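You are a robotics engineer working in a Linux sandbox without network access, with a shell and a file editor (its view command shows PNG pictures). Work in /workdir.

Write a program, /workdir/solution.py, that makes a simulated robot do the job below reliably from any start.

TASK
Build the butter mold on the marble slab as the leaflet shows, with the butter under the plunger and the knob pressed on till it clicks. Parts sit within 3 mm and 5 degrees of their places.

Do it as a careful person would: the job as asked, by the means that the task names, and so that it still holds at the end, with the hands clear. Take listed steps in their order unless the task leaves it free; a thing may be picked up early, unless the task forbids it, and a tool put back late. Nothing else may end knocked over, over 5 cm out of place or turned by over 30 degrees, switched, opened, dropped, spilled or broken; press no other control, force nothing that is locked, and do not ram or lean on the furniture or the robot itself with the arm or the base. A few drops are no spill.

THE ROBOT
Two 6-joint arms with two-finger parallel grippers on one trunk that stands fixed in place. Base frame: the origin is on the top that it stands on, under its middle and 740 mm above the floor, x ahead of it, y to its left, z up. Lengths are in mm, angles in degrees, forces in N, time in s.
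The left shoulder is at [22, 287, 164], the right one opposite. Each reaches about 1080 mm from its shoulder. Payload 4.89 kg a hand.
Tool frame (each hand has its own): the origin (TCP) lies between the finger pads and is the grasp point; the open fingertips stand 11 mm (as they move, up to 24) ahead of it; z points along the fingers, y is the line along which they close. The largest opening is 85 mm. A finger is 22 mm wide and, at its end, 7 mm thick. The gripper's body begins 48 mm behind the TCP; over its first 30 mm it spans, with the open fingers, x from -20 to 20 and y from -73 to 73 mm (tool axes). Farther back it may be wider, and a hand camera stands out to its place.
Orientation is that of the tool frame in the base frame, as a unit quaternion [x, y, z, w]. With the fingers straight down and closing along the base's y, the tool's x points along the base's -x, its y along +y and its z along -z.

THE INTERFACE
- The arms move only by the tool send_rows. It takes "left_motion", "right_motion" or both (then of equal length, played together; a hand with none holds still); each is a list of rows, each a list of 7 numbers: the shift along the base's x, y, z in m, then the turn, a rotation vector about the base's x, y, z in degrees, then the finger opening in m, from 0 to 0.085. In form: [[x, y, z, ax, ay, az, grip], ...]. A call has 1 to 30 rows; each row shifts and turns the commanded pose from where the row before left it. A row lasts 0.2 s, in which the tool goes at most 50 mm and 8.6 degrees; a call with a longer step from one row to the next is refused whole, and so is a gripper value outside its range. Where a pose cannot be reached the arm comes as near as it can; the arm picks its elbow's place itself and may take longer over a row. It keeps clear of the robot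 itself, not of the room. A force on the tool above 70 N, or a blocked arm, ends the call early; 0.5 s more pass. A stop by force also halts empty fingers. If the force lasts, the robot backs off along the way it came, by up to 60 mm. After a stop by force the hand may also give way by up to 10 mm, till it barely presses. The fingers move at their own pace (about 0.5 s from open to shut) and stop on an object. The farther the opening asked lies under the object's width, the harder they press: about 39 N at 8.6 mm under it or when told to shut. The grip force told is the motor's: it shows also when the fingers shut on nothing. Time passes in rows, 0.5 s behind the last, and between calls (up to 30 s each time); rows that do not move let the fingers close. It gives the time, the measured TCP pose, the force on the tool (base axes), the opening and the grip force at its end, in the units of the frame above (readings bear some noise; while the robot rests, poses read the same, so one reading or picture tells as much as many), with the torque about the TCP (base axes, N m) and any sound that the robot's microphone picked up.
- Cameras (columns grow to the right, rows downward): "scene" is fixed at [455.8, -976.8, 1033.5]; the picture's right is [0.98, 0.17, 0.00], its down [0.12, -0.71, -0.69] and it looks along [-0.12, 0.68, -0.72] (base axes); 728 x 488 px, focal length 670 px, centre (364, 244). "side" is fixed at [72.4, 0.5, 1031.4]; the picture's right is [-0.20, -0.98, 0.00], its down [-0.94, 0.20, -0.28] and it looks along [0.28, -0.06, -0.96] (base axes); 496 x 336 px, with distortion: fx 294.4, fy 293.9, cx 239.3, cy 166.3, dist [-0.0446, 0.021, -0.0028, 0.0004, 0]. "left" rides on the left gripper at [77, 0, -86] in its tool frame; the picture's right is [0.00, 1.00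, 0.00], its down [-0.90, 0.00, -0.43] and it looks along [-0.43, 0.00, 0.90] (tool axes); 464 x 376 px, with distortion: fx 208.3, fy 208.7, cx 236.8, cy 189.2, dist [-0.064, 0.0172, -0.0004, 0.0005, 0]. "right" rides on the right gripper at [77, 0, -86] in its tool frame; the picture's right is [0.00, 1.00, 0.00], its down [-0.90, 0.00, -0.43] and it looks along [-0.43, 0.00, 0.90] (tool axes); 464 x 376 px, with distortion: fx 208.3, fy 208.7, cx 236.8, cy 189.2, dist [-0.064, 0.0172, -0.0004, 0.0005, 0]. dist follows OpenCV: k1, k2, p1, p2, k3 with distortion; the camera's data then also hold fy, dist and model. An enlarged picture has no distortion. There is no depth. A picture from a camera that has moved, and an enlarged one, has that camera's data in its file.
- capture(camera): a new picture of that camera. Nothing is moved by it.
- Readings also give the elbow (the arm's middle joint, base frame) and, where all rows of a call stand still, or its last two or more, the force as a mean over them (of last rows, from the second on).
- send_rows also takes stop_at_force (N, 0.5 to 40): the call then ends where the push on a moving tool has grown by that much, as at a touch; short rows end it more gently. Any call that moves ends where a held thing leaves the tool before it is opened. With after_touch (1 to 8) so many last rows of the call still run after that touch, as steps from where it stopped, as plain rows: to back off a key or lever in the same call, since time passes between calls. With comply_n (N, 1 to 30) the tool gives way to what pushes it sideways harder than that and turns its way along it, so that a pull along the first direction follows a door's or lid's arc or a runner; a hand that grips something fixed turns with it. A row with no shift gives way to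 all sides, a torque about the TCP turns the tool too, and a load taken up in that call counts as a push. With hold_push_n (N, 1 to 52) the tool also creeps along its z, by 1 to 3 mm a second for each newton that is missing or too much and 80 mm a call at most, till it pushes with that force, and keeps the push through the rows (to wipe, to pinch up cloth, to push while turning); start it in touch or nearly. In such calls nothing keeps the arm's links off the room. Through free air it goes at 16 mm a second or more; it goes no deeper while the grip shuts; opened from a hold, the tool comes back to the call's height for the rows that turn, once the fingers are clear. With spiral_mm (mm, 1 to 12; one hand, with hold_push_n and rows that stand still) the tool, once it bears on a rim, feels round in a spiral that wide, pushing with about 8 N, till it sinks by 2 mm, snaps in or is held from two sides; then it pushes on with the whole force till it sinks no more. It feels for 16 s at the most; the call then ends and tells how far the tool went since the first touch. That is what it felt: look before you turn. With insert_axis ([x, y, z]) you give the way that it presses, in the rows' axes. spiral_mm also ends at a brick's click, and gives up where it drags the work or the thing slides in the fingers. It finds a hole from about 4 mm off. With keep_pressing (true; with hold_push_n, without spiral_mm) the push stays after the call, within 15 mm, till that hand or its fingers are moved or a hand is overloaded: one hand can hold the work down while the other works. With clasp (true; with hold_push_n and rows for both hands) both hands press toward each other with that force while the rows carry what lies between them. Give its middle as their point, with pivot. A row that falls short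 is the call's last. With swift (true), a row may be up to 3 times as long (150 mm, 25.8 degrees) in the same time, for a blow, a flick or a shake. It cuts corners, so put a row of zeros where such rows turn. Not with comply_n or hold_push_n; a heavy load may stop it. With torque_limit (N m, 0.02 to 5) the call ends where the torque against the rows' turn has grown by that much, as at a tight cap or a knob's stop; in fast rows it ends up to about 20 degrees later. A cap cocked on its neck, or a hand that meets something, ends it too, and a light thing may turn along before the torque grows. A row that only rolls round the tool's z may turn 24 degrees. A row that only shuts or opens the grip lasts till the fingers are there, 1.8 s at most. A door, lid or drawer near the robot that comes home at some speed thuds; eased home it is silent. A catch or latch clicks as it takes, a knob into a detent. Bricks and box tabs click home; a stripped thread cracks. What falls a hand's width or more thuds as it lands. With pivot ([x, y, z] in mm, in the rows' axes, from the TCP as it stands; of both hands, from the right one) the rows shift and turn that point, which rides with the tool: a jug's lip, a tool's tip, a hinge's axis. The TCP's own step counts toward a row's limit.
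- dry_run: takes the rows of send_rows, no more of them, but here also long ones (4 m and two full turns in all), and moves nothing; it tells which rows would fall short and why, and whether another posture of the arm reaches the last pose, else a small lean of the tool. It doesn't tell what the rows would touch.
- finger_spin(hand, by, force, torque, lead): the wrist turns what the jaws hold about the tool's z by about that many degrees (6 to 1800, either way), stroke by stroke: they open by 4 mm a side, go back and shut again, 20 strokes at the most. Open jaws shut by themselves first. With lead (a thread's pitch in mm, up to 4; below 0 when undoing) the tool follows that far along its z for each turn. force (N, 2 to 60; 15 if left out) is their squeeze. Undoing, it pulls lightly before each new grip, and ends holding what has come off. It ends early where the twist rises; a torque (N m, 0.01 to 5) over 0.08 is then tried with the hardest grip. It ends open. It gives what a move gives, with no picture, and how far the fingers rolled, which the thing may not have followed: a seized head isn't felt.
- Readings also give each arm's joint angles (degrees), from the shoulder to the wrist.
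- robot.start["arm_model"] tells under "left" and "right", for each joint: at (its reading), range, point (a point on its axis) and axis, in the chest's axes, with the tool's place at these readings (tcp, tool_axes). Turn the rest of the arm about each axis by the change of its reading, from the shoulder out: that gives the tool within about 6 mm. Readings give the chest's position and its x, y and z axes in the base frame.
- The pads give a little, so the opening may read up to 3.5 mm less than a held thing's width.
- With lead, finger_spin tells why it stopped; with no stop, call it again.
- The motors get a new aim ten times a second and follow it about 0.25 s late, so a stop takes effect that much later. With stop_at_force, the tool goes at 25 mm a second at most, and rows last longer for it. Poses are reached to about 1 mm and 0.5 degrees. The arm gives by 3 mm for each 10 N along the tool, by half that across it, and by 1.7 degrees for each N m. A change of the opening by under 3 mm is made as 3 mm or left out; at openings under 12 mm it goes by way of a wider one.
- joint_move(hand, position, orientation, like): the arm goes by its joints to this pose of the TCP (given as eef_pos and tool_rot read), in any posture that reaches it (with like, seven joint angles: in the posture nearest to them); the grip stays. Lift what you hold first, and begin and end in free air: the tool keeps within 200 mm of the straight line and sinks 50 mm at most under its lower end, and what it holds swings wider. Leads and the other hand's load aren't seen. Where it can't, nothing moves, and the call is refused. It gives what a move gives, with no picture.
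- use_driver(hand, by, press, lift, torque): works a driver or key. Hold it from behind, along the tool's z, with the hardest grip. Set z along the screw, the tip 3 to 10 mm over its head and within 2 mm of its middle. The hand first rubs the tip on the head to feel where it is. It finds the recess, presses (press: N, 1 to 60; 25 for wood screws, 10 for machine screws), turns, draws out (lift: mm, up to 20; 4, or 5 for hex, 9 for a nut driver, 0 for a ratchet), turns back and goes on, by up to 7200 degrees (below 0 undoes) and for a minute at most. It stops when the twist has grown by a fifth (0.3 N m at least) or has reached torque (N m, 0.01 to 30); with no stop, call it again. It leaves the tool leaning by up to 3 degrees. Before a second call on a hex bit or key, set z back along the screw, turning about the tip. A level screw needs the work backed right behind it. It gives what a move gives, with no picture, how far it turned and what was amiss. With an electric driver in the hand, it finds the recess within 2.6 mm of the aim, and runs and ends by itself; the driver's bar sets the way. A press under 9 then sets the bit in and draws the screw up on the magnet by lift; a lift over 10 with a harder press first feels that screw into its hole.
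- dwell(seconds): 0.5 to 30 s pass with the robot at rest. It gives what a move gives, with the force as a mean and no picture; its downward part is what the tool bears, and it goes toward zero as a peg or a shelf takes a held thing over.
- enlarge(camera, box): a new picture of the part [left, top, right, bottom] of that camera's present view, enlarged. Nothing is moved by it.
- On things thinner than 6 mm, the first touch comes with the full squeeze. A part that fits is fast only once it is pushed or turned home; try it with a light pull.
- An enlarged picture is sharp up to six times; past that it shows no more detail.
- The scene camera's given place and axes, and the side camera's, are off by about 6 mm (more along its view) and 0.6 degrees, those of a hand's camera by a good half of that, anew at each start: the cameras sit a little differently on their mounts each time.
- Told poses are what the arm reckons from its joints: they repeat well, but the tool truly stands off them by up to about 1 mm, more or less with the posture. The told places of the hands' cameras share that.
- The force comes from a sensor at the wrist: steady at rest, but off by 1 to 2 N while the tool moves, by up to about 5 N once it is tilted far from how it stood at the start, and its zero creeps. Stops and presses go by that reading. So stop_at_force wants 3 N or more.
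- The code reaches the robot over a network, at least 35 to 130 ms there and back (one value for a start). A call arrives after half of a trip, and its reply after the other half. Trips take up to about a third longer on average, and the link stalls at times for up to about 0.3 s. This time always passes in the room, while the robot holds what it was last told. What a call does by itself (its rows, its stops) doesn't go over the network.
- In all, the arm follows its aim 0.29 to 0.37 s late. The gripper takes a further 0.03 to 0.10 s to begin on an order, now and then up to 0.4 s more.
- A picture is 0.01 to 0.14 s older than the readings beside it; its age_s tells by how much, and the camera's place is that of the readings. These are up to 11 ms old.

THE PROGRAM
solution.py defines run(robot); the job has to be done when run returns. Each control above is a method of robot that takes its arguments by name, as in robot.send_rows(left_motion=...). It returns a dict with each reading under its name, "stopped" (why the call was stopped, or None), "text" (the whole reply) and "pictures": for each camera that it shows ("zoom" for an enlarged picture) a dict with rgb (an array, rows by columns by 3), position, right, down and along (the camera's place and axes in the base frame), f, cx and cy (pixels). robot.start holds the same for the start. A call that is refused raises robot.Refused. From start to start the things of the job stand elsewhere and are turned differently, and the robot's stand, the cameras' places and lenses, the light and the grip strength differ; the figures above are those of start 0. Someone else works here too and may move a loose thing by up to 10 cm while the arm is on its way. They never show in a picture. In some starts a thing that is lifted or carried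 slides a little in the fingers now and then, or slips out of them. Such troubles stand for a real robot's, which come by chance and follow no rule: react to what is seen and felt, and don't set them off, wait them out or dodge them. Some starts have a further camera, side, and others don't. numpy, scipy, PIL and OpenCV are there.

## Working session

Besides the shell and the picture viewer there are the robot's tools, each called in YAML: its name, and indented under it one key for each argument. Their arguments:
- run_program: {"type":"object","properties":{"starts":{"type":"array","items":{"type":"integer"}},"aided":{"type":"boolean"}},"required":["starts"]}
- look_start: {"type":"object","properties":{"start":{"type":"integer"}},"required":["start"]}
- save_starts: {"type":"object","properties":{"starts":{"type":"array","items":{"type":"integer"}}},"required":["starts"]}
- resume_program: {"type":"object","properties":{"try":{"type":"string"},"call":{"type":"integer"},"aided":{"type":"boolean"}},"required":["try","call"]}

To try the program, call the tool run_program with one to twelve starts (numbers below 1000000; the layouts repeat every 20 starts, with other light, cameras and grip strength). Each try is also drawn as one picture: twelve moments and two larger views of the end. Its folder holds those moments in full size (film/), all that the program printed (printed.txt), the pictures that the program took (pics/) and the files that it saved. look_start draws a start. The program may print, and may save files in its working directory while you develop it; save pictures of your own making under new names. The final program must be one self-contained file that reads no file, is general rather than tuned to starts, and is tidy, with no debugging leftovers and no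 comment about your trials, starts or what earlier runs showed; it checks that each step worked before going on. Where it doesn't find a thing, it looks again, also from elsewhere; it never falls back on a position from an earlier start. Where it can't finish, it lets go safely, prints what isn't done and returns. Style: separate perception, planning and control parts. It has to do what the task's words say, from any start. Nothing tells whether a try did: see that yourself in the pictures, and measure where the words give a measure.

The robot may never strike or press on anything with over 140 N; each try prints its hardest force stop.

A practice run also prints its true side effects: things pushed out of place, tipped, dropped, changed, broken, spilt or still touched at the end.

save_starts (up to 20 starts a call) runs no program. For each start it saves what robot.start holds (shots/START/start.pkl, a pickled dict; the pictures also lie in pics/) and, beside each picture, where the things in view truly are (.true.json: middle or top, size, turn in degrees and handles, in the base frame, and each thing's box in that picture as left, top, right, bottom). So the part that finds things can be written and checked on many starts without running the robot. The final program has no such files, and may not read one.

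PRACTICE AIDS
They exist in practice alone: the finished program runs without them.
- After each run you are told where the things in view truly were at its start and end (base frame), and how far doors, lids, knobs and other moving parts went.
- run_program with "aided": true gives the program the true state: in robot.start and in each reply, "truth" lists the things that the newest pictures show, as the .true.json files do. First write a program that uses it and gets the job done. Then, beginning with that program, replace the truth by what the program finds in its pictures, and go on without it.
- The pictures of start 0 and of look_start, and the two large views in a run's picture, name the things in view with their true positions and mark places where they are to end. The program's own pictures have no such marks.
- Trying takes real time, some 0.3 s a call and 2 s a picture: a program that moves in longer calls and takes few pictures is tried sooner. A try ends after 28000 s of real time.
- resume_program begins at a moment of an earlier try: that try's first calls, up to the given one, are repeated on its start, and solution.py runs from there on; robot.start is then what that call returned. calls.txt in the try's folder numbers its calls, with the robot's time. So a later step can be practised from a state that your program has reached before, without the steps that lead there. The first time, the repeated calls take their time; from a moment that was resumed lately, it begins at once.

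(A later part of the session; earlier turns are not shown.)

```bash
            if length(step[:2]) < tolerance and abs(step[2]) < 0.8 and length(step[3:]) < tolerance:
                return
            self.send(hand, [step * (0.7 if attempt else 1.0), np.zeros(6)])

    def set_fingers(self, hand, opening):
        self.asked[hand] = float(np.clip(opening, 0, WIDE_OPEN))
        self.send(hand, [np.zeros(6)] * 2)

    def picture(self, hand, box):
        return self.robot.enlarge(camera=hand, box=[int(round(v)) for v in box])["pictures"]["zoom"]


E
cd /workdir; cat > build.sh <<'E'
#!/bin/bash
# usage: build.sh [extra files to append]
cd /workdir; cat src/[0-9]*.py "$@" > solution.py; python3 -m py_compile solution.py && wc -l solution.py
E
chmod +x build.sh
cat > dev/gather2.py <<'E'
import pickle
class Scn: pass
def run(robot):
    arms=Arms(robot); D={}
    SH={'marble slab':SLAB,'long mold board':LONG,'short mold board':SHORT,'cold butter block':BUTTER,'butter plunger':PLUNGER,'mold yoke':YOKE,'plunger knob':KNOB,'green rack board':RACK,'green parts board':TRAY}
    sc=Scn(); sc.things=[Thing('post',CAMERA_POST,np.eye(4))]; sc.wall=760
    known={}
    def learn(tr):
        for t in tr:
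            key=(t['name'],tuple(t['centre']))
            if key in known: continue
            known[key]=t
            if t['name'] in SH: s=SH[t['name']]; sc.things.append(Thing(t['name'],s,shift(*t['centre'])@turn('z',t['yaw'])@shift(*-s.centre)))
            if 'leaflet' in t['name']: sc.things.append(Thing('leaflet',LEAFLET,shift(t['centre'][0],t['centre'][1],0)@turn('z',t['yaw']+90)@shift(-96,0,0))); sc.wall=t['centre'][0]+100
    learn(robot.start['truth'])
    st=lambda h:Stance(h,arms.tool(h),arms.gap(h))
    space=lambda h:Space(sc,st(h),st(OTHER[h]))
    def snap(name,h,box):
        r=robot.enlarge(camera=h,box=[int(b) for b in box]); P=dict(r['pictures']['zoom']); P['tool']=arms.tool(h); P['hand']=h; P['other']=arms.tool(OTHER[h]); D[name]=P; learn(r['truth'])
    def at(name,h,X,rad):
        d=apply(inverse(arms.tool(h)@CAMERA),X); u=np.array([236.8,189.2])+208.3*d[:2]/d[2]; w=rad*208.3/d[2]
        snap(name,h,[max(0,u[0]-w),max(0,u[1]-w*.82),min(464,u[0]+w),min(376,u[1]+w*.82)])
    for h in HANDS: arms.travel(h,[line(arms.tool(h),HOME[h])])
    for h in HANDS:
        snap(f'wide_{h}',h,[0,0,464,376]); snap(f'half0_{h}',h,[0,0,280,228]); snap(f'half1_{h}',h,[184,0,464,228])
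    def view(name,h,t,opts,rad):
        legs=plan_view(space(h),t,opts)
        if legs is None: print('no view',name); return
        arms.travel(h,legs); at(name,h,t,rad)
    slab=[t for t in sc.things if t.shape is SLAB][0]
    for h in HANDS:
        for i,(az,sl) in enumerate(((180,30),(60,25),(-60,25))):
            view(f'slab_{h}{i}',h,slab.centre+[0,0,14],[(abs(d)/30,bearing(az+d,sl),260) for d in (0,-30,30)],135)
        for k,t in enumerate([t for t in sc.things if t.shape in ((YOKE,KNOB,PLUNGER,BUTTER) if h=='right' else (LONG,SHORT))][:4 if h=='right' else 2]):
            for i,az in enumerate((45,-45)):
                view(f'{t.name}{k}_{h}{i}',h,t.centre,[(abs(d)/30+abs(sl-35)/15,bearing(az+d,sl),260) for d in (0,-30,30,60,-60) for sl in (20,35)],t.shape.radius+25)
        arms.travel(h,space(h).route(HOME[h]))
    D['truth']=list(known.values())
    pickle.dump(D,open('D.pkl','wb'))
E
./build.sh dev/gather2.py; export OMP_NUM_THREADS=1; python3 -c "
import time;t=time.time()
from solution import *
print(time.time()-t,[len(s.grips) for s in (LONG,SHORT,BUTTER,PLUNGER,YOKE,KNOB)],[len(s.skin) for s in (LONG,SHORT,KNOB,gripper(85))],time.time()-t)
print(joints_for('left',HOME['left']),abs(arm_at('left',joints_for('left',HOME['left']))[0]-HOME['left']).max(),[reachable(h,HOME[h],85) for h in HANDS])
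class S: things=[Thing('s',SLAB,shift(300,0,0)),Thing('l',LEAFLET,shift(480,0,0))]; wall=700
sp=Space(S,Stance('right',HOME['right'],85),Stance('left',HOME['left'],85)); t=time.time()
l=plan_view(sp,np.array([300,0,28.]),[(0,bearing(60,25),260)]); print(len(l),l[-1][-1].round(2),time.time()-t)
"
```

```text
832 solution.py
0.5723772048950195 [290, 290, 352, 218, 744, 576] [422, 268, 109, 1846] 0.6268301010131836
[[-10.96312339 -38.08976098 114.28966434  76.19990336  90.
  -10.96312339]] 5.684341886080802e-14 [array([ True]), array([ True])]
1 [[-4.9000e-01  8.3000e-01 -2.8000e-01  3.6833e+02]
 [ 8.7000e-01  4.3000e-01 -2.5000e-01  7.0100e+00]
 [-8.0000e-02 -3.7000e-01 -9.3000e-01  1.9033e+02]
 [ 0.0000e+00  0.0000e+00  0.0000e+00  1.0000e+00]] 0.028957366943359375
```

```bash
cd /workdir && ls && ls src dev runs && cat build.sh && cat src/00_head.py src/10_models.py
```

```text
__pycache__
build.sh
dev
mont.py
pics
runs
shots
solution.py
src
start0
summ.py
dev:
cal9.pkl
dims.py
dims2.py
dims3.py
exp2.py
fit0.py
gather1.py
gather2.py
kin0.py
selfc.py
show.py

runs:
002_start0
003_start9
004_start0
005_start9
006_start7

src:
00_head.py
10_models.py
30_planning.py
40_control.py
#!/bin/bash
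# usage: build.sh [extra files to append]
cd /workdir; cat src/[0-9]*.py "$@" > solution.py; python3 -m py_compile solution.py && wc -l solution.py
"""Builds the butter mold on the marble slab, in the order of the leaflet.

Parts of this file:
  geometry    rigid poses
  models      the shapes of the parts, the fixtures and the gripper, and the leaflet's steps
  perception  finds things in the hand cameras' pictures by colour, then fits their edges
  planning    arm kinematics, collision checks, routes, viewpoints, grasps and handovers
  control     moves, grips and pictures
  job         picks, places and checks each part, and recovers where something went wrong

Lengths are in mm, angles in degrees, forces in N. A pose is a 4 x 4 matrix.
"""
import functools
import itertools
from dataclasses import dataclass, field

import cv2
import numpy as np
from scipy.spatial import ConvexHull
from scipy.spatial.transform import Rotation


class Trouble(Exception):
    """A step did not go as planned; it may be tried again after a fresh look."""


# ======================================================================================
# Geometry
# ======================================================================================

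def pose(rotation=np.eye(3), position=(0, 0, 0)):
    matrix = np.eye(4)
    matrix[:3, :3], matrix[:3, 3] = rotation, position
    return matrix


def shift(x, y, z):
    return pose(position=(x, y, z))


def turn(axis, degrees):
    return pose(Rotation.from_euler(axis, degrees, degrees=True).as_matrix())


def twist(six):
    """The pose of a shift and a rotation vector."""
    return pose(Rotation.from_rotvec(six[3:], degrees=True).as_matrix(), six[:3])


def untwist(matrix):
    return np.r_[matrix[:3, 3], Rotation.from_matrix(matrix[:3, :3]).as_rotvec(degrees=True)]


def inverse(matrix):
    return pose(matrix[:3, :3].T, -matrix[:3, :3].T @ matrix[:3, 3])


def apply(matrix, points):
    return np.asarray(points, float) @ matrix[:3, :3].T + matrix[:3, 3]


def length(vectors):
    return np.linalg.norm(vectors, axis=-1)


def unit(vectors):
    return vectors / np.maximum(length(vectors), 1e-9)[..., None]


def angle(a, b):
    return np.degrees(np.arccos(np.clip((unit(a) * unit(b)).sum(-1), -1, 1)))


def heading(matrix):
    return np.degrees(np.arctan2(matrix[1, 0], matrix[0, 0]))


def raised(matrix, height):
    return shift(0, 0, height) @ matrix


def line(start, end, step=8.0):
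    """Poses from start to end; a degree of turn counts as three millimetres."""
    change = untwist(inverse(start) @ end)
    count = int(np.ceil(max(length(change[:3]), 3 * length(change[3:]), 1e-3) / step))
    return np.array([start @ twist(change * part) for part in np.linspace(0, 1, count + 1)])


UP = np.array([0.0, 0.0, 1.0])
DOWN = turn("y", 180)


# ======================================================================================
# Models
# ======================================================================================

class Solid:
    """A convex piece of a shape."""

    def __init__(self, rings, colour=None):
        points = np.concatenate(rings)
        hull = ConvexHull(points)
        self.corners = points[hull.vertices]
        self.faces = points[hull.simplices]
        self.planes = np.unique(hull.equations.round(3), axis=0)
        self.low, self.high = points.min(0), points.max(0)
        self.colour = colour

    def distance(self, points, horizon):
        """A lower bound of each point's distance, below zero inside."""
        result = length(points - points.clip(self.low, self.high))
        near = result < horizon
        by_planes = (points[near] @ self.planes[:, :3].T + self.planes[:, 3]).max(1)
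        result[near] = np.where(result[near] > 0, np.maximum(result[near], by_planes), by_planes)
        return result

    def hides(self, points, eye, swell):
        """Which points have this solid, grown by swell, between them and the eye."""
        middle, rays = (self.low + self.high) / 2, eye - points
        near = length(np.cross(middle - points, unit(rays))) < length(self.high - middle) + 2
        height = points[near] @ self.planes[:, :3].T + self.planes[:, 3] - swell
        slope = rays[near] @ self.planes[:, :3].T
        crossing = -height / np.where(np.abs(slope) < 1e-9, 1e-9, slope)
        entering = slope <= -1e-9
        near[near] = (np.where(entering, crossing, 0).max(1).clip(min=0)
                      < np.where(entering, 1, crossing).min(1).clip(max=1))
        return near


@dataclass(eq=False)
class Grip:
    """A way to hold a part: the tool's pose in the part's frame."""
    tool: np.ndarray
    width: float
    cost: float


class Shape:
    """A rigid body: convex solids that hide and collide, and the edges that pictures show."""

    def __init__(self, solids, edges=None, symmetries=(np.eye(4),), rests=(np.eye(4),), grips=()):
        self.solids, self.symmetries, self.rests, self.grips = solids, symmetries, rests, grips
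        self.colour = solids[0].colour
        self.corners = np.concatenate([solid.corners for solid in solids])
        self.centre = (self.corners.min(0) + self.corners.max(0)) / 2
        self.radius = length(self.corners - self.centre).max()
        if edges is not None:
            counts = np.maximum(1, (length(edges[:, 1] - edges[:, 0]) / 2.5).round()).astype(int)
            parts = np.concatenate([(np.arange(n) + 0.5) / n for n in counts])[:, None]
            start, end, self.left, self.right = np.repeat(edges, counts, 0).transpose(1, 0, 2)
            self.marks, self.tangents = start + parts * (end - start), unit(end - start)
            self.sharp = angle(self.left, self.right) > 42

    def skin(self):
        """Points all over the surface, for collision checks."""
        points = []
        for a, b, c in np.concatenate([solid.faces for solid in self.solids]):
            n = int(max(length(b - a), length(c - a), length(c - b)) / 5) + 1
            i, j = np.array([(i, j) for i in range(n + 1) for j in range(n + 1 - i)]).T / n
            points.append(a + np.outer(i, b - a) + np.outer(j, c - a))
        points = np.concatenate([self.corners] + points)
        return points[np.unique(np.floor(points / 7), axis=0, return_index=True)[1]]


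@dataclass(eq=False)
class Thing:
    name: str
    shape: Shape
    pose: np.ndarray

    @property
    def centre(self):
        return apply(self.pose, self.shape.centre)

    @property
    def corners(self):
        return apply(self.pose, self.shape.corners)

    def distance(self, points, horizon):
        """A lower bound of each point's distance; it is tight up to the horizon."""
        result = length(points - self.centre) - self.shape.radius
        near = result < horizon
        if near.any():
            local = apply(inverse(self.pose), points[near])
            result[near] = np.min([s.distance(local, horizon) for s in self.shape.solids], axis=0)
        return result

    def hides(self, points, eye, swell):
        hidden = length(np.cross(self.centre - points, unit(eye - points))) < self.shape.radius + 2
        if hidden.any():
            into = inverse(self.pose)
            local, eye = apply(into, points[hidden]), apply(into, eye)
            hidden[hidden] = np.any([s.hides(local, eye, swell) for s in self.shape.solids], axis=0)
        return hidden

    def deviation(self, wanted):
        """How far the middle is from the wanted pose (mm) and how far it is turned (degrees)."""
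        distance = length(self.centre - apply(wanted, self.shape.centre))
        if self.shape is KNOB:
            return distance, angle(self.pose[:3, 2], wanted[:3, 2])
        return distance, min(length(untwist(inverse(wanted @ same) @ self.pose)[3:])
                             for same in self.shape.symmetries)


def rectangle(size_x, size_y, radius=0.0, at=(0, 0)):
    corners = np.array([[1, 1], [-1, 1], [-1, -1], [1, -1]]) * (
        np.array([size_x, size_y]) / 2 - radius) + at
    if not radius:
        return corners
    arcs = np.radians(np.linspace(0, 90, 5) + 90 * np.arange(4)[:, None])
    return (corners[:, None] + radius * np.dstack([np.cos(arcs), np.sin(arcs)])).reshape(-1, 2)


def prism(outline, *heights):
    return [np.c_[outline, np.full(len(outline), z)] for z in heights]


def lathe(profile, x=0.0):
    arc = np.radians(np.arange(0, 360, 12))
    return [np.c_[x + r * np.cos(arc), r * np.sin(arc), np.full(len(arc), z)] for r, z in profile]


def block(xs, ys, zs):
    return [np.array(list(itertools.product(xs, ys, zs)), float)]


def plank(half_outline):
    """A board 10 mm thick, standing in the xz plane, from the right half of its outline."""
    x, z = np.array(half_outline + [(-x, z) for x, z in half_outline[::-1]], float).T
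    return [np.c_[x, np.full(len(x), y), z] for y in (5, -5)]


def edges_of(rings, hollow=False):
    """Edges of the surface through the rings: start, end and the normals of both faces."""
    rings = np.array(rings)
    onward = np.roll(rings, -1, 1)
    across = onward - rings
    walls = unit(np.cross(across[:-1] + across[1:], rings[1:] - rings[:-1])) * (-1 if hollow else 1)
    cap = np.broadcast_to(unit(np.cross(rings[0], onward[0]).sum(0)), rings[:1].shape)
    faces = np.concatenate([-cap, walls, cap])
    around = np.stack([rings, onward, faces[:-1], faces[1:]], 2)
    along = np.stack([rings[:-1], rings[1:], walls, np.roll(walls, 1, 1)], 2)
    return np.concatenate([around, along]).reshape(-1, 4, 3)


def fingertip_reach(opening):
    """How far the fingertips stand ahead of the TCP; the fingers swing on links of 57 mm."""
    return np.sqrt(57.1 ** 2 - (opening / 2 - 4.9) ** 2) - 32.4


def grips(width, point, depth, leans, frame=np.eye(4), cost=0.0):
    """Grips that close along the frame's y, come from its +z and end depth beyond the point."""
    return [Grip(shift(*point) @ frame @ turn("y", lean) @ DOWN @ turn("z", flip)
                 @ shift(0, 0, depth - fingertip_reach(width)), width, cost + abs(lean) / 10)
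            for lean in leans for flip in (0, 180)]


def spread(limit, step):
    return np.arange(-limit, limit + 1, step)


def half_turns(axes, centre=(0, 0, 0)):
    """The identity and the half turns about the given axes through the centre."""
    there = shift(*centre)
    return [np.eye(4)] + [there @ turn(axis, 180) @ inverse(there) for axis in axes]


def mirrored(some_grips, symmetries):
    return [Grip(same @ grip.tool, grip.width, grip.cost)
            for same in symmetries for grip in some_grips]


def board_grips(half_length, height, offsets):
    """By the faces from above; a fallen board also by its ends or across its height."""
    found = []
    for x in offsets:
        found += grips(10, (x, 0, height - 16), 16, spread(50, 10), cost=abs(x) / 8)
    spare = grips(10, (half_length - 12, 0, height / 2), 10, spread(60, 20), turn("y", 90), 8)
    for x in (0, half_length - 12):
        spare += grips(10, (x, 0, 12), 10, spread(60, 20), turn("y", 180), 8)
    for x in (0, half_length - 9, -half_length + 9, half_length / 2.5, -half_length / 2.5):
        spare += grips(height, (x, 0, height / 2), 3, spread(45, 15), turn("x", 90), 8)
    return found + mirrored(spare, half_turns("z"))


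def make_long_board():
    outline = plank([(75, 0), (75, 60), (55.5, 60), (55.5, 34), (44.5, 34), (44.5, 60)])
    pieces = [((-75, 75), (0, 34)), ((-44.5, 44.5), (0, 60)), ((55.5, 75), (0, 60)),
              ((-75, -55.5), (0, 60))]
    return Shape([Solid(block(xs, (-5, 5), zs), "light") for xs, zs in pieces], edges_of(outline),
                 half_turns("z"), [np.eye(4), turn("x", 90)], board_grips(75, 60, (0, -20, 20)))


def make_short_board():
    outline = plank([(26.5, 0), (26.5, 26), (37.5, 26), (37.5, 0), (52, 0), (52, 52)])
    pieces = [((-52, 52), (26, 52)), ((-26.5, 26.5), (0, 52)), ((37.5, 52), (0, 52)),
              ((-52, -37.5), (0, 52))]
    peg = lathe([(4, 52), (4, 67), (3, 68)])
    solids = [Solid(block(xs, (-5, 5), zs), "dark") for xs, zs in pieces] + [Solid(peg, "light")]
    return Shape(solids, np.r_[edges_of(outline), edges_of(peg)], half_turns("z"),
                 [np.eye(4), turn("x", 90)], board_grips(52, 52, (0, -8, 8)))


def make_butter():
    rounding = [(4 - 4 * np.sin(a), 4 - 4 * np.cos(a)) for a in np.radians([15, 45, 75, 90])]
    levels = rounding + [(inset, 30 - z) for inset, z in rounding[::-1]]
    rings = [prism(rectangle(84 - 2 * inset, 48 - 2 * inset, 4 - inset), z)[0]
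             for inset, z in levels]
    symmetries = half_turns("xyz", (0, 0, 15))
    ways = grips(48, (0, 0, 24), 7, (0,))
    for x in (-15, 0, 15):
        ways += grips(48, (x, 0, 24), 7, spread(30, 15), cost=1 + abs(x) / 10)
    ways += grips(48, (32, 0, 15), 8, spread(45, 15), turn("y", 90), 8)
    for x in (-28, 0, 28):
        ways += grips(30, (x, 14, 15), 8, spread(45, 15), turn("x", -90), 8)
    return Shape([Solid(rings, "butter")], edges_of(rings), symmetries,
                 [np.eye(4), turn("x", 90), turn("y", 90)], mirrored(ways, symmetries))


def make_plunger():
    pieces = [prism(rectangle(88, 52), 0, 11), lathe([(8, 11), (8, 55.5), (6.5, 57)]),
              lathe([(5, 57), (5, 65.5), (3.5, 67)])]
    ways = []
    for yaw in (0, 90, 45, 135):
        ways += grips(16, (0, 0, 42), 14, spread(105, 15), turn("z", yaw), 1.0 * (yaw % 90 > 0))
    for x in (-32, 0, 32):
        ways += grips(52, (x, 0, 5), 4, spread(45, 15), turn("y", 180), 10)
    for x in (-32, 32):
        ways += grips(52, (x, 0, 6), 4, spread(45, 15), cost=10)
        ways += grips(11, (x, 0, 5.5), 8, spread(45, 15), turn("y", 90 * np.sign(x))
                      @ turn("z", 90), 10)
    return Shape([Solid(rings, "light") for rings in pieces],
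                 np.concatenate([edges_of(rings) for rings in pieces]), half_turns("z"),
                 [np.eye(4), turn("x", 108), turn("y", 125)], ways)


def make_yoke():
    body = prism(rectangle(132, 36, 8), 0, 12)
    holes = [lathe([(r, 0), (r, 12)], x) for r, x in ((8.9, 0), (4.65, -50), (4.65, 50))]
    symmetries = half_turns("xyz", (0, 0, 6))
    ways = []
    for x in (0, 12, 25, 38, 50):
        ways += grips(36, (x, 0, 6), 4, (0,), cost=x / 12)
        for lean in (-55, -45, -35, -25, -12, 12, 25, 35, 45, 55):
            corner = 9 * np.sin(np.radians(abs(lean)))
            ways += grips(36, (x, 0, 6), (4.5 - corner) / np.cos(np.radians(lean)), (lean,),
                          cost=1 + x / 12)
        ways += grips(12, (x, 8, 6), 8, spread(45, 15), turn("x", -90), 10)
    ways += grips(36, (54, 0, 6), 10, spread(20, 20), turn("y", 90), 10)
    return Shape([Solid(body, "dark")],
                 np.concatenate([edges_of(body)] + [edges_of(hole, True) for hole in holes]),
                 symmetries, [np.eye(4), turn("x", 90)], mirrored(ways, symmetries))


def make_knob():
    head = lathe([(10.5, 12), (17.5, 16), (19, 22), (19, 27), (15, 33), (7, 36)])
    neck = lathe([(10.5, 0), (10.5, 12)])
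    socket = edges_of(lathe([(6.4, 0), (5.2, 1.2)]), True)[:30]
    symmetries = [turn("z", yaw) for yaw in range(0, 360, 15)]
    ways = grips(38, (0, 0, 24), 10, np.arange(-165, 181, 15))
    return Shape([Solid(head, "dark"), Solid(neck, "dark")],
                 np.r_[edges_of(head), edges_of(neck), socket], symmetries,
                 [np.eye(4), turn("x", 75), turn("x", 180)], mirrored(ways, symmetries[:12]))


def make_slab():
    body = prism(rectangle(190, 140), 0, 28)
    grooves = [edges_of(prism(rectangle(151.6, 11.2, at=(0, y)), 20, 28), True) for y in (-32, 32)]
    return Shape([Solid(body, "white")], np.concatenate([edges_of(body)] + grooves),
                 half_turns("z"))


def make_green_board(width, ribs, rib_top):
    pieces = [prism(rectangle(width, 230, 12), 0, 8)] + [prism(rib, 8, rib_top) for rib in ribs]
    return Shape([Solid(rings, "green") for rings in pieces],
                 np.concatenate([edges_of(rings) for rings in pieces]))


@functools.lru_cache(maxsize=None)
def gripper(opening, with_housing=True):
    """The gripper in the tool frame; without its housing, what its own camera sees of it."""
    half, tip = opening / 2, fingertip_reach(opening)
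    knuckle_y, knuckle_z = 64 + opening / 9, -66 - opening / 5
    pieces = [block((-20, 20), (-26, 26), (-48,)) + block((-22, 22), (-43, 43), (-78, -100))]
    for side in (1, -1):
        pieces.append(block((-11, 11), (side * half, side * (half + 7.5)), (tip - 38, tip)))
        pieces.append(block((-9, 9), (side * (half + 2), side * (half + 14)), (tip - 42, tip - 6)))
        pieces.append(block((-14, 14), (side * (half + 2), side * (half + 22)), (tip - 39,))
                      + block((-19.5, 19.5), (side * (half + 1), side * (half + 16)), (tip - 47,))
                      + block((-19.5, 19.5), (side * 7, side * 20), (-88,))
                      + block((-14, 14), (side * knuckle_y,), (knuckle_z - 6, knuckle_z + 6)))
    if with_housing:
        pieces += [[ring[::3] for ring in lathe([(40, -150), (40, -97)])],
                   block((-58, -36), (-16, 16), (-122, -84)),
                   block((64, 103), (-16, 16), (-118, -79)),
                   block((36, 70), (-9, 9), (-124, -98))]
    return Shape([Solid(rings) for rings in pieces])


LONG, SHORT, BUTTER = make_long_board(), make_short_board(), make_butter()
PLUNGER, YOKE, KNOB, SLAB = make_plunger(), make_yoke(), make_knob(), make_slab()
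TRAY = make_green_board(220, [rectangle(8, 60, at=(x, -70)) for x in (-30, 30)], 18)
RACK = make_green_board(200, [rectangle(60, 6, at=(0, y + side)) for y in (-81, -27, 27, 81)
                              for side in (-8.8, 8.8)], 20)
# The leaflet's frame lies in the middle of its front foot, with x toward the wall.
LEAFLET = Shape([Solid(block((-3, 196), (-215, 215), (0,))
                       + block((180, 196), (-215, 215), (268,)))])
CAMERA_POST = Shape([Solid(block((-120, 75), (-60, 60), (0, 150))),
                     Solid(block((-400, 25), (-30, 30), (150,))
                           + block((-400, -100), (-30, 30), (900,)))])
CAMERA = pose(Rotation.from_matrix(np.array([[0, 1, 0], [-0.902, 0, -0.431],
                                             [-0.431, 0, 0.902]]).T).as_matrix(), (77, 0, -86))


@dataclass(frozen=True, eq=False)
class Step:
    """A part, its place in the slab's frame, and how far above that place it first engages."""
    name: str
    shape: Shape
    place: np.ndarray
    entry: float


STEPS = (
    Step("first long board", LONG, shift(0, 32, 20), 8),
    Step("second long board", LONG, shift(0, -32, 20), 8),
    Step("first short board", SHORT, shift(50, 0, 28) @ turn("z", 90), 52),
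    Step("second short board", SHORT, shift(-50, 0, 28) @ turn("z", 90), 52),
    Step("butter", BUTTER, shift(0, 0, 28), 52),
    Step("plunger", PLUNGER, shift(0, 0, 58), 22),
    Step("yoke", YOKE, shift(0, 0, 80), 45),
    Step("knob", KNOB, shift(0, 0, 115), 10),
)
```

```bash
cd /workdir && cat src/30_planning.py src/40_control.py dev/gather2.py
```

```text
# ======================================================================================
# Planning
# ======================================================================================

HANDS = ("right", "left")
OTHER = {"right": "left", "left": "right"}
# The left arm is the mirror image of the right one.
MIRROR = {"right": np.array([1.0, 1.0, 1.0]), "left": np.array([1.0, -1.0, 1.0])}
SHOULDER = np.array([60.0, -420.0, 164.0])
UPPER_ARM, FOREARM, WRIST_SIDE, WRIST_AHEAD, HAND_LENGTH = 425, 392, 134, 100, 242
# Joint ranges, less a reserve and less the postures in which the wrist or the elbow is singular.
JOINT_RANGE = np.array([[-100, 120], [-85, 105], [15, 161], [-60, 267], [22, 158], [-170, 170]])
LINK_RADII = np.array([75, 60, 60, 50, 55, 38, 40, 40, 40])
SELF_MARGIN = 37
TRAVEL_MARGIN = 14
HOME = {"right": shift(300, -250, 350) @ DOWN, "left": shift(300, 330, 350) @ DOWN}


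def joints_for(hand, tools):
    """Inverse kinematics in the arm's usual posture; NaN where a pose is out of reach."""
    x, _, z, tcp = (np.reshape(tools, (-1, 4, 4))[:, :3] * MIRROR[hand][:, None]).transpose(2, 0, 1)
    wrist = tcp - HAND_LENGTH * z - SHOULDER
    with np.errstate(invalid="ignore"):
        pan = np.arctan2(wrist[:, 1], wrist[:, 0]) - np.arcsin(WRIST_SIDE / length(wrist[:, :2]))
        out = np.c_[np.cos(pan), np.sin(pan), 0 * pan]
        side = np.cross(UP, out)
        ahead = unit(np.cross(z, side))
        far, high = ((wrist - WRIST_AHEAD * ahead) * out).sum(1), (wrist - WRIST_AHEAD * ahead) @ UP
        elbow = np.arccos((far ** 2 + high ** 2 - UPPER_ARM ** 2 - FOREARM ** 2)
                          / (2 * UPPER_ARM * FOREARM))
    lift = np.arctan2(far, high) - np.arctan2(FOREARM * np.sin(elbow),
                                              UPPER_ARM + FOREARM * np.cos(elbow))
    pitch = lift + elbow + np.arctan2(ahead @ UP, (ahead * out).sum(1))
    swing = np.radians(angle(z, side))
    roll = np.arctan2((np.cross(-ahead, x) * z).sum(1), -(ahead * x).sum(1))
    return np.degrees(np.c_[pan, lift, elbow, pitch, swing, roll])


def arm_at(hand, joints):
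    """Forward kinematics: the tool poses, and both ends of each link's capsule."""
    pan, lift, elbow, pitch, swing, roll = np.radians(np.reshape(joints, (-1, 6))).T[..., None]
    out = np.c_[np.cos(pan), np.sin(pan), 0 * pan]
    side = np.cross(UP, out)
    upper, fore, ahead = (np.sin(a) * out + np.cos(a) * UP
                          for a in (lift, lift + elbow, lift + elbow - pitch + np.pi / 2))
    z = np.cos(swing) * side - np.sin(swing) * np.cross(ahead, side)
    x = -np.cos(roll) * ahead - np.sin(roll) * np.cross(z, ahead)
    shoulder = SHOULDER + 0 * out
    bend = shoulder + UPPER_ARM * upper + 7 * side
    end = bend + FOREARM * fore
    wrist = end + (WRIST_SIDE - 7) * side + WRIST_AHEAD * ahead
    links = np.array([
        (shoulder - 160 * UP, shoulder - 100 * UP), (shoulder - 100 * UP, shoulder + 20 * UP),
        (shoulder + 38 * side, shoulder + 158 * side),
        (shoulder + 138 * side, shoulder + 138 * side + 400 * upper),
        (bend + 10 * side, bend + 140 * side), (bend, end), (end - 20 * side, end + 120 * side),
        (wrist - 110 * ahead, wrist + 10 * ahead), (wrist - 20 * z, wrist + 100 * z)])
    x, z, tcp = (vector * MIRROR[hand] for vector in (x, z, wrist + HAND_LENGTH * z))
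    tools = np.tile(np.eye(4), (len(x), 1, 1))
    tools[:, :3] = np.stack([x, np.cross(z, x), z, tcp], 2)
    return tools, links.transpose(2, 0, 1, 3) * MIRROR[hand]


def in_range(joints):
    return np.all((joints > JOINT_RANGE[:, 0]) & (joints < JOINT_RANGE[:, 1]), axis=-1)


def carried(tools, points):
    """The points of the tool frame at each of the tool poses."""
    return points @ tools[:, :3, :3].transpose(0, 2, 1) + tools[:, None, :3, 3]


def link_balls(links, which):
    """Balls that fill the chosen links: their centres and radii."""
    parts = np.linspace(0, 1, 9)[:, None]
    centres = links[:, which, None, 0] * (1 - parts) + links[:, which, None, 1] * parts
    return centres.reshape(len(links), -1, 3), np.repeat(LINK_RADII[which], len(parts))


def hand_balls(tools, opening):
    half, tip = opening / 2, fingertip_reach(opening)
    balls = np.array([(0, 0, -120, 42), (0, 0, -90, 42), (82, 0, -99, 20), (55, 0, -108, 16),
                      (0, 0, -55, 24), (-47, 0, -103, 16)]
                     + [ball for s in (1, -1) for ball in (
                         (0, s * (40 + half / 4), -58, 23), (0, s * (half + 10), tip - 38, 17),
                         (0, s * (half + 6), tip - 11, 12))])
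    return carried(tools, balls[:, :3]), balls[:, 3]


def joined(*groups):
    return np.concatenate([g[0] for g in groups], 1), np.concatenate([g[1] for g in groups])


def gap_to_links(balls, links, which):
    """For each posture, the least gap between the balls and the chosen links."""
    start = links[:, None, which, 0]
    axis = links[:, None, which, 1] - start
    offset = balls[0][:, :, None] - start
    along = ((offset * axis).sum(-1) / (axis * axis).sum(-1)).clip(0, 1)
    gaps = length(offset - along[..., None] * axis) - balls[1][:, None] - LINK_RADII[which]
    return gaps.min((1, 2))


def reachable(hand, tools, opening):
    """Which tool poses the arm can take without coming near itself."""
    joints = joints_for(hand, tools)
    good = in_range(joints)
    if good.any():
        tools, links = arm_at(hand, joints[good])
        fist = hand_balls(tools, opening)
        good[good] = np.minimum.reduce([
            gap_to_links(joined(link_balls(links, [6, 7, 8]), fist), links, [0, 1, 2, 3]),
            gap_to_links(link_balls(links, [5]), links, [0, 1, 2]),
            gap_to_links(fist, links, [5])]) > SELF_MARGIN
    return good


@dataclass
class Stance:
    """A hand's pose and opening, and the thing it holds with that thing's pose in the tool."""
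    hand: str
    tool: np.ndarray
    opening: float
    load: Thing = None
    hold: np.ndarray = field(default_factory=lambda: np.eye(4))

    def fingers(self, with_housing=True):
        return Thing("gripper", gripper(round(self.opening), with_housing), self.tool)

    def links(self):
        return arm_at(self.hand, joints_for(self.hand, self.tool))[1]


class Space:
    """The free space of one arm among the things and beside the other arm."""

    def __init__(self, scene, stance, other, ignore=()):
        self.stance, self.other, self.wall = stance, other, scene.wall
        self.things = [thing for thing in scene.things if thing is not stance.load
                       and thing is not other.load and thing not in ignore]
        self.things.append(other.fingers())
        if other.load is not None and other.load not in ignore:
            self.things.append(Thing("load", other.load.shape, other.tool @ other.hold))
        self.other_links = other.links()
        self.other_fist = hand_balls(other.tool[None], other.opening)

    def room(self, points, horizon):
        """How far the points are from the table, the wall and the things."""
        distances = [thing.distance(points, horizon) for thing in self.things]
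        return np.min(distances + [points[:, 2], self.wall - points[:, 0]], axis=0)

    def fits(self, tools, margin=TRAVEL_MARGIN, with_load=True):
        """Whether the arm can take all these poses, the hand keeping the margin."""
        hand, opening, load = self.stance.hand, self.stance.opening, self.stance.load
        tools = np.reshape(tools, (-1, 4, 4))
        joints = joints_for(hand, tools)
        if not reachable(hand, tools, opening).all() or np.any(abs(np.diff(joints, axis=0)) > 30):
            return False
        links = arm_at(hand, joints)[1]
        arm, everything = link_balls(links, np.arange(2, 9)), np.arange(9)
        if min(gap_to_links(joined(arm, hand_balls(tools, opening)), self.other_links,
                            everything).min(),
               gap_to_links(self.other_fist, links, everything).min()) < SELF_MARGIN:
            return False
        if np.any(self.room(arm[0].reshape(-1, 3), 80) < np.tile(arm[1], len(tools)) + 18):
            return False
        skin = gripper(round(opening)).skin
        if load is not None and with_load:
            outside = apply(self.stance.hold, load.shape.skin)
            balls = carried(tools, outside[::5]), np.zeros(len(outside[::5]))
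            if min(gap_to_links(balls, links, np.arange(7)).min(),
                   gap_to_links(balls, self.other_links, everything).min()) < 15:
                return False
            skin = np.r_[skin, outside]
        return all(self.room(carried(some, skin).reshape(-1, 3), margin + 1).min() >= margin
                   for some in np.array_split(tools, len(tools) // 8 + 1))

    def leg(self, start, end):
        """A free way between two poses: straight if it can be, else along the joints."""
        hand = self.stance.hand
        first, last = joints_for(hand, [start, end])
        count = int(max(abs(last - first).max() / 2.5, length(end[:3, 3] - start[:3, 3]) / 15)) + 2
        parts = np.linspace(0, 1, count)[:, None]
        by_joints = arm_at(hand, first + (last - first) * parts)[0]
        straight = by_joints.copy()
        straight[:, :3, 3] = start[:3, 3] + (end[:3, 3] - start[:3, 3]) * parts
        for way in (straight, by_joints):
            if self.fits(way[1:], TRAVEL_MARGIN - 4):
                return way
        return None

    def route(self, goal, start=None):
        """A list of legs to the goal, or None."""
        hand = self.stance.hand
        start = self.stance.tool if start is None else start
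        if not self.fits(goal, TRAVEL_MARGIN - 4):
            return None
        detours = [[]]
        for rise in (40, 90, 150):
            top = max(start[2, 3], goal[2, 3]) + rise - 40
            over = [raised(end, max(top - end[2, 3], rise / 2)) for end in (start, goal)]
            detours += [over[:1], over[1:], over]
        chance = np.random.default_rng(0)
        middle = joints_for(hand, [start, goal]).mean(0)
        nearby = arm_at(hand, middle + chance.normal(size=(60, 6)) * [18, 15, 18, 20, 15, 10])[0]
        detours += [[HOME[hand]], [raised(start, 60), HOME[hand]]] + [[via] for via in nearby]
        detours += [[raised(start, 60), via, raised(goal, 60)] for via in nearby]
        for vias in detours:
            if not all(self.fits(via) for via in vias):
                continue
            stops = [start, *vias, goal]
            legs = list(itertools.takewhile(lambda way: way is not None,
                                            map(self.leg, stops, stops[1:])))
            if len(legs) == len(stops) - 1:
                return legs
        return None

    def way_out(self, tool, direction, least, margin=1.0):
        """The pose at which a straight way along the direction has come into the open, or None."""
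        for distance in range(least, least + 120, 15):
            end = shift(*(distance * direction)) @ tool
            if self.fits(end):
                return end if self.fits(line(tool, end), margin, with_load=False) else None
        return None

    def sees(self, tool, points):
        """The share of the points that nothing hides from the camera at this tool pose."""
        eye = (tool @ CAMERA)[:3, 3]
        hidden = np.any([thing.hides(points, eye, -0.5) for thing in self.things], axis=0)
        rays = points[:, None] + (eye - points)[:, None] * np.linspace(0, 1, 12)[:, None]
        own_links = arm_at(self.stance.hand, joints_for(self.stance.hand, tool))[1]
        for links, which in ((own_links, np.arange(6)), (self.other_links, np.arange(9))):
            hidden |= gap_to_links((rays, np.zeros(12)), links, which) < 0
        return 1 - hidden.mean()


def bearing(azimuth, slant):
    """The direction that leans by slant from straight up toward the azimuth."""
    return (turn("z", azimuth) @ turn("y", slant))[:3, 2]


def viewpoints(target, direction, distance):
    """Tool poses whose camera looks at the target from that direction, past the fingers."""
    toward = Rotation.align_vectors([direction], [UP])[0].as_matrix()
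    aim = pose(toward, target + distance * direction)
    return np.array([aim @ turn("z", roll) @ DOWN @ turn("y", dip) @ shift(*-CAMERA[:3, 3])
                     for dip in (8, 0) for roll in range(0, 360, 30)])


def plan_view(space, target, options, watch=None):
    """A route to the best viewpoint among options of (cost, direction, distance), or None.

    The points to watch should be in plain sight, and a short way for the joints is preferred.
    """
    stance = space.stance
    watch = target[None] if watch is None else watch
    tools = np.concatenate([viewpoints(target, *option[1:]) for option in options])
    costs = np.repeat([option[0] for option in options], len(tools) // len(options))
    travel = abs(joints_for(stance.hand, tools) - joints_for(stance.hand, stance.tool))
    costs = costs + travel @ [1, 1, 1, 1, 1, 0.5] / 150 + angle(tools[:, :3, 2], -UP) / 60
    usable = np.flatnonzero(in_range(joints_for(stance.hand, tools)))
    usable = usable[reachable(stance.hand, tools[usable], stance.opening)]
    ranked = []
    for index in usable[np.argsort(costs[usable])][:400]:
        if len(ranked) >= 4 and costs[index] > sorted(ranked)[0][0]:
            break
        if space.fits(tools[index]):
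            ranked.append((costs[index] + 8 * (1 - space.sees(tools[index], watch)), index))
    for _, index in sorted(ranked)[:6]:
        legs = space.route(tools[index])
        if legs:
            return legs
    return None


# ======================================================================================
# Control
# ======================================================================================

WIDE_OPEN = 85.0


class Arms:
    """Sends rows to the robot and keeps its latest readings."""

    def __init__(self, robot):
        self.robot = robot
        self.reading = dict(robot.start)
        self.asked = {hand: min(self.gap(hand), WIDE_OPEN) for hand in HANDS}
        self.sounds = []

    def tool(self, hand):
        return pose(Rotation.from_quat(self.reading[f"{hand}_tool_rot"]).as_matrix(),
                    self.reading[f"{hand}_eef_pos"])

    def gap(self, hand):
        return float(np.clip(self.reading[f"{hand}_finger_gap"], 0, WIDE_OPEN))

    def force(self, hand):
        return np.array(self.reading[f"{hand}_contact_force"])

    def send(self, hand, steps, **options):
        """Runs steps of a shift and a turn in base axes; tells whether a stop ended them."""
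        rows = [[*map(float, np.r_[step[:3] / 1000, step[3:]]), self.asked[hand] / 1000]
                for step in steps]
        for first in range(0, len(rows), 30):
            reply = self.robot.send_rows(**{f"{hand}_motion": rows[first:first + 30]}, **options)
            self.reading.update(reply)
            self.text = reply["text"]
            self.sounds += [text for text in reply["text"].splitlines() if "click" in text]
            if reply["stopped"]:
                return True
        return False

    @staticmethod
    def steps_between(tools):
        turns = Rotation.from_matrix(tools[1:, :3, :3] @ tools[:-1, :3, :3].transpose(0, 2, 1))
        return np.c_[np.diff(tools[:, :3, 3], axis=0), turns.as_rotvec(degrees=True)]

    def travel(self, hand, legs, pace=40.0):
        """Follows the legs at the pace (mm a row), pausing so as not to cut their corners."""
        steps = []
        for leg in legs:
            fine = self.steps_between(leg)
            effort = np.maximum(length(fine[:, :3]) / pace, length(fine[:, 3:]) / min(8, pace / 4))
            every = max(1, int(1 / max(effort.max(), 1e-6)))
            stops = leg[np.unique(np.r_[np.arange(0, len(leg), every), len(leg) - 1])]
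            steps += [*self.steps_between(stops), np.zeros(6)]
        stopped = self.send(hand, steps + [np.zeros(6)])
        miss = untwist(inverse(legs[-1][-1]) @ self.tool(hand))
        if stopped or length(miss[:3]) > 5 or length(miss[3:]) > 3:
            raise Trouble(f"the {hand} hand did not get where it was sent")

    def glide(self, hand, goal, pace=15.0):
        self.travel(hand, [line(self.tool(hand), goal, pace / 2)], pace)

    def feel(self, hand, goal, force, pace):
        """Goes straight to the goal unless it meets the force; tells whether it did meet it."""
        steps = self.steps_between(line(self.tool(hand), goal, pace))
        return self.send(hand, steps, stop_at_force=force)

    def settle(self, hand, goal, tolerance=0.25, tries=6):
        """Nudges the tool until its reading is at the goal; small steps stick in the joints."""
        for attempt in range(tries):
            step = self.steps_between(np.array([self.tool(hand), goal]))[0]
            if length(step[:2]) < tolerance and abs(step[2]) < 0.8 and length(step[3:]) < tolerance:
                return
            self.send(hand, [step * (0.7 if attempt else 1.0), np.zeros(6)])

    def set_fingers(self, hand, opening):
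        self.asked[hand] = float(np.clip(opening, 0, WIDE_OPEN))
        self.send(hand, [np.zeros(6)] * 2)

    def picture(self, hand, box):
        return self.robot.enlarge(camera=hand, box=[int(round(v)) for v in box])["pictures"]["zoom"]


import pickle
class Scn: pass
def run(robot):
    arms=Arms(robot); D={}
    SH={'marble slab':SLAB,'long mold board':LONG,'short mold board':SHORT,'cold butter block':BUTTER,'butter plunger':PLUNGER,'mold yoke':YOKE,'plunger knob':KNOB,'green rack board':RACK,'green parts board':TRAY}
    sc=Scn(); sc.things=[Thing('post',CAMERA_POST,np.eye(4))]; sc.wall=760
    known={}
    def learn(tr):
        for t in tr:
            key=(t['name'],tuple(t['centre']))
            if key in known: continue
            known[key]=t
            if t['name'] in SH: s=SH[t['name']]; sc.things.append(Thing(t['name'],s,shift(*t['centre'])@turn('z',t['yaw'])@shift(*-s.centre)))
            if 'leaflet' in t['name']: sc.things.append(Thing('leaflet',LEAFLET,shift(t['centre'][0],t['centre'][1],0)@turn('z',t['yaw']+90)@shift(-96,0,0))); sc.wall=t['centre'][0]+100
    learn(robot.start['truth'])
    st=lambda h:Stance(h,arms.tool(h),arms.gap(h))
    space=lambda h:Space(sc,st(h),st(OTHER[h]))
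    def snap(name,h,box):
        r=robot.enlarge(camera=h,box=[int(b) for b in box]); P=dict(r['pictures']['zoom']); P['tool']=arms.tool(h); P['hand']=h; P['other']=arms.tool(OTHER[h]); D[name]=P; learn(r['truth'])
    def at(name,h,X,rad):
        d=apply(inverse(arms.tool(h)@CAMERA),X); u=np.array([236.8,189.2])+208.3*d[:2]/d[2]; w=rad*208.3/d[2]
        snap(name,h,[max(0,u[0]-w),max(0,u[1]-w*.82),min(464,u[0]+w),min(376,u[1]+w*.82)])
    for h in HANDS: arms.travel(h,[line(arms.tool(h),HOME[h])])
    for h in HANDS:
        snap(f'wide_{h}',h,[0,0,464,376]); snap(f'half0_{h}',h,[0,0,280,228]); snap(f'half1_{h}',h,[184,0,464,228])
    def view(name,h,t,opts,rad):
        legs=plan_view(space(h),t,opts)
        if legs is None: print('no view',name); return
        arms.travel(h,legs); at(name,h,t,rad)
    slab=[t for t in sc.things if t.shape is SLAB][0]
    for h in HANDS:
        for i,(az,sl) in enumerate(((180,30),(60,25),(-60,25))):
            view(f'slab_{h}{i}',h,slab.centre+[0,0,14],[(abs(d)/30,bearing(az+d,sl),260) for d in (0,-30,30)],135)
        for k,t in enumerate([t for t in sc.things if t.shape in ((YOKE,KNOB,PLUNGER,BUTTER) if h=='right' else (LONG,SHORT))][:4 if h=='right' else 2]):
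            for i,az in enumerate((45,-45)):
                view(f'{t.name}{k}_{h}{i}',h,t.centre,[(abs(d)/30+abs(sl-35)/15,bearing(az+d,sl),260) for d in (0,-30,30,60,-60) for sl in (20,35)],t.shape.radius+25)
        arms.travel(h,space(h).route(HOME[h]))
    D['truth']=list(known.values())
    pickle.dump(D,open('D.pkl','wb'))
```

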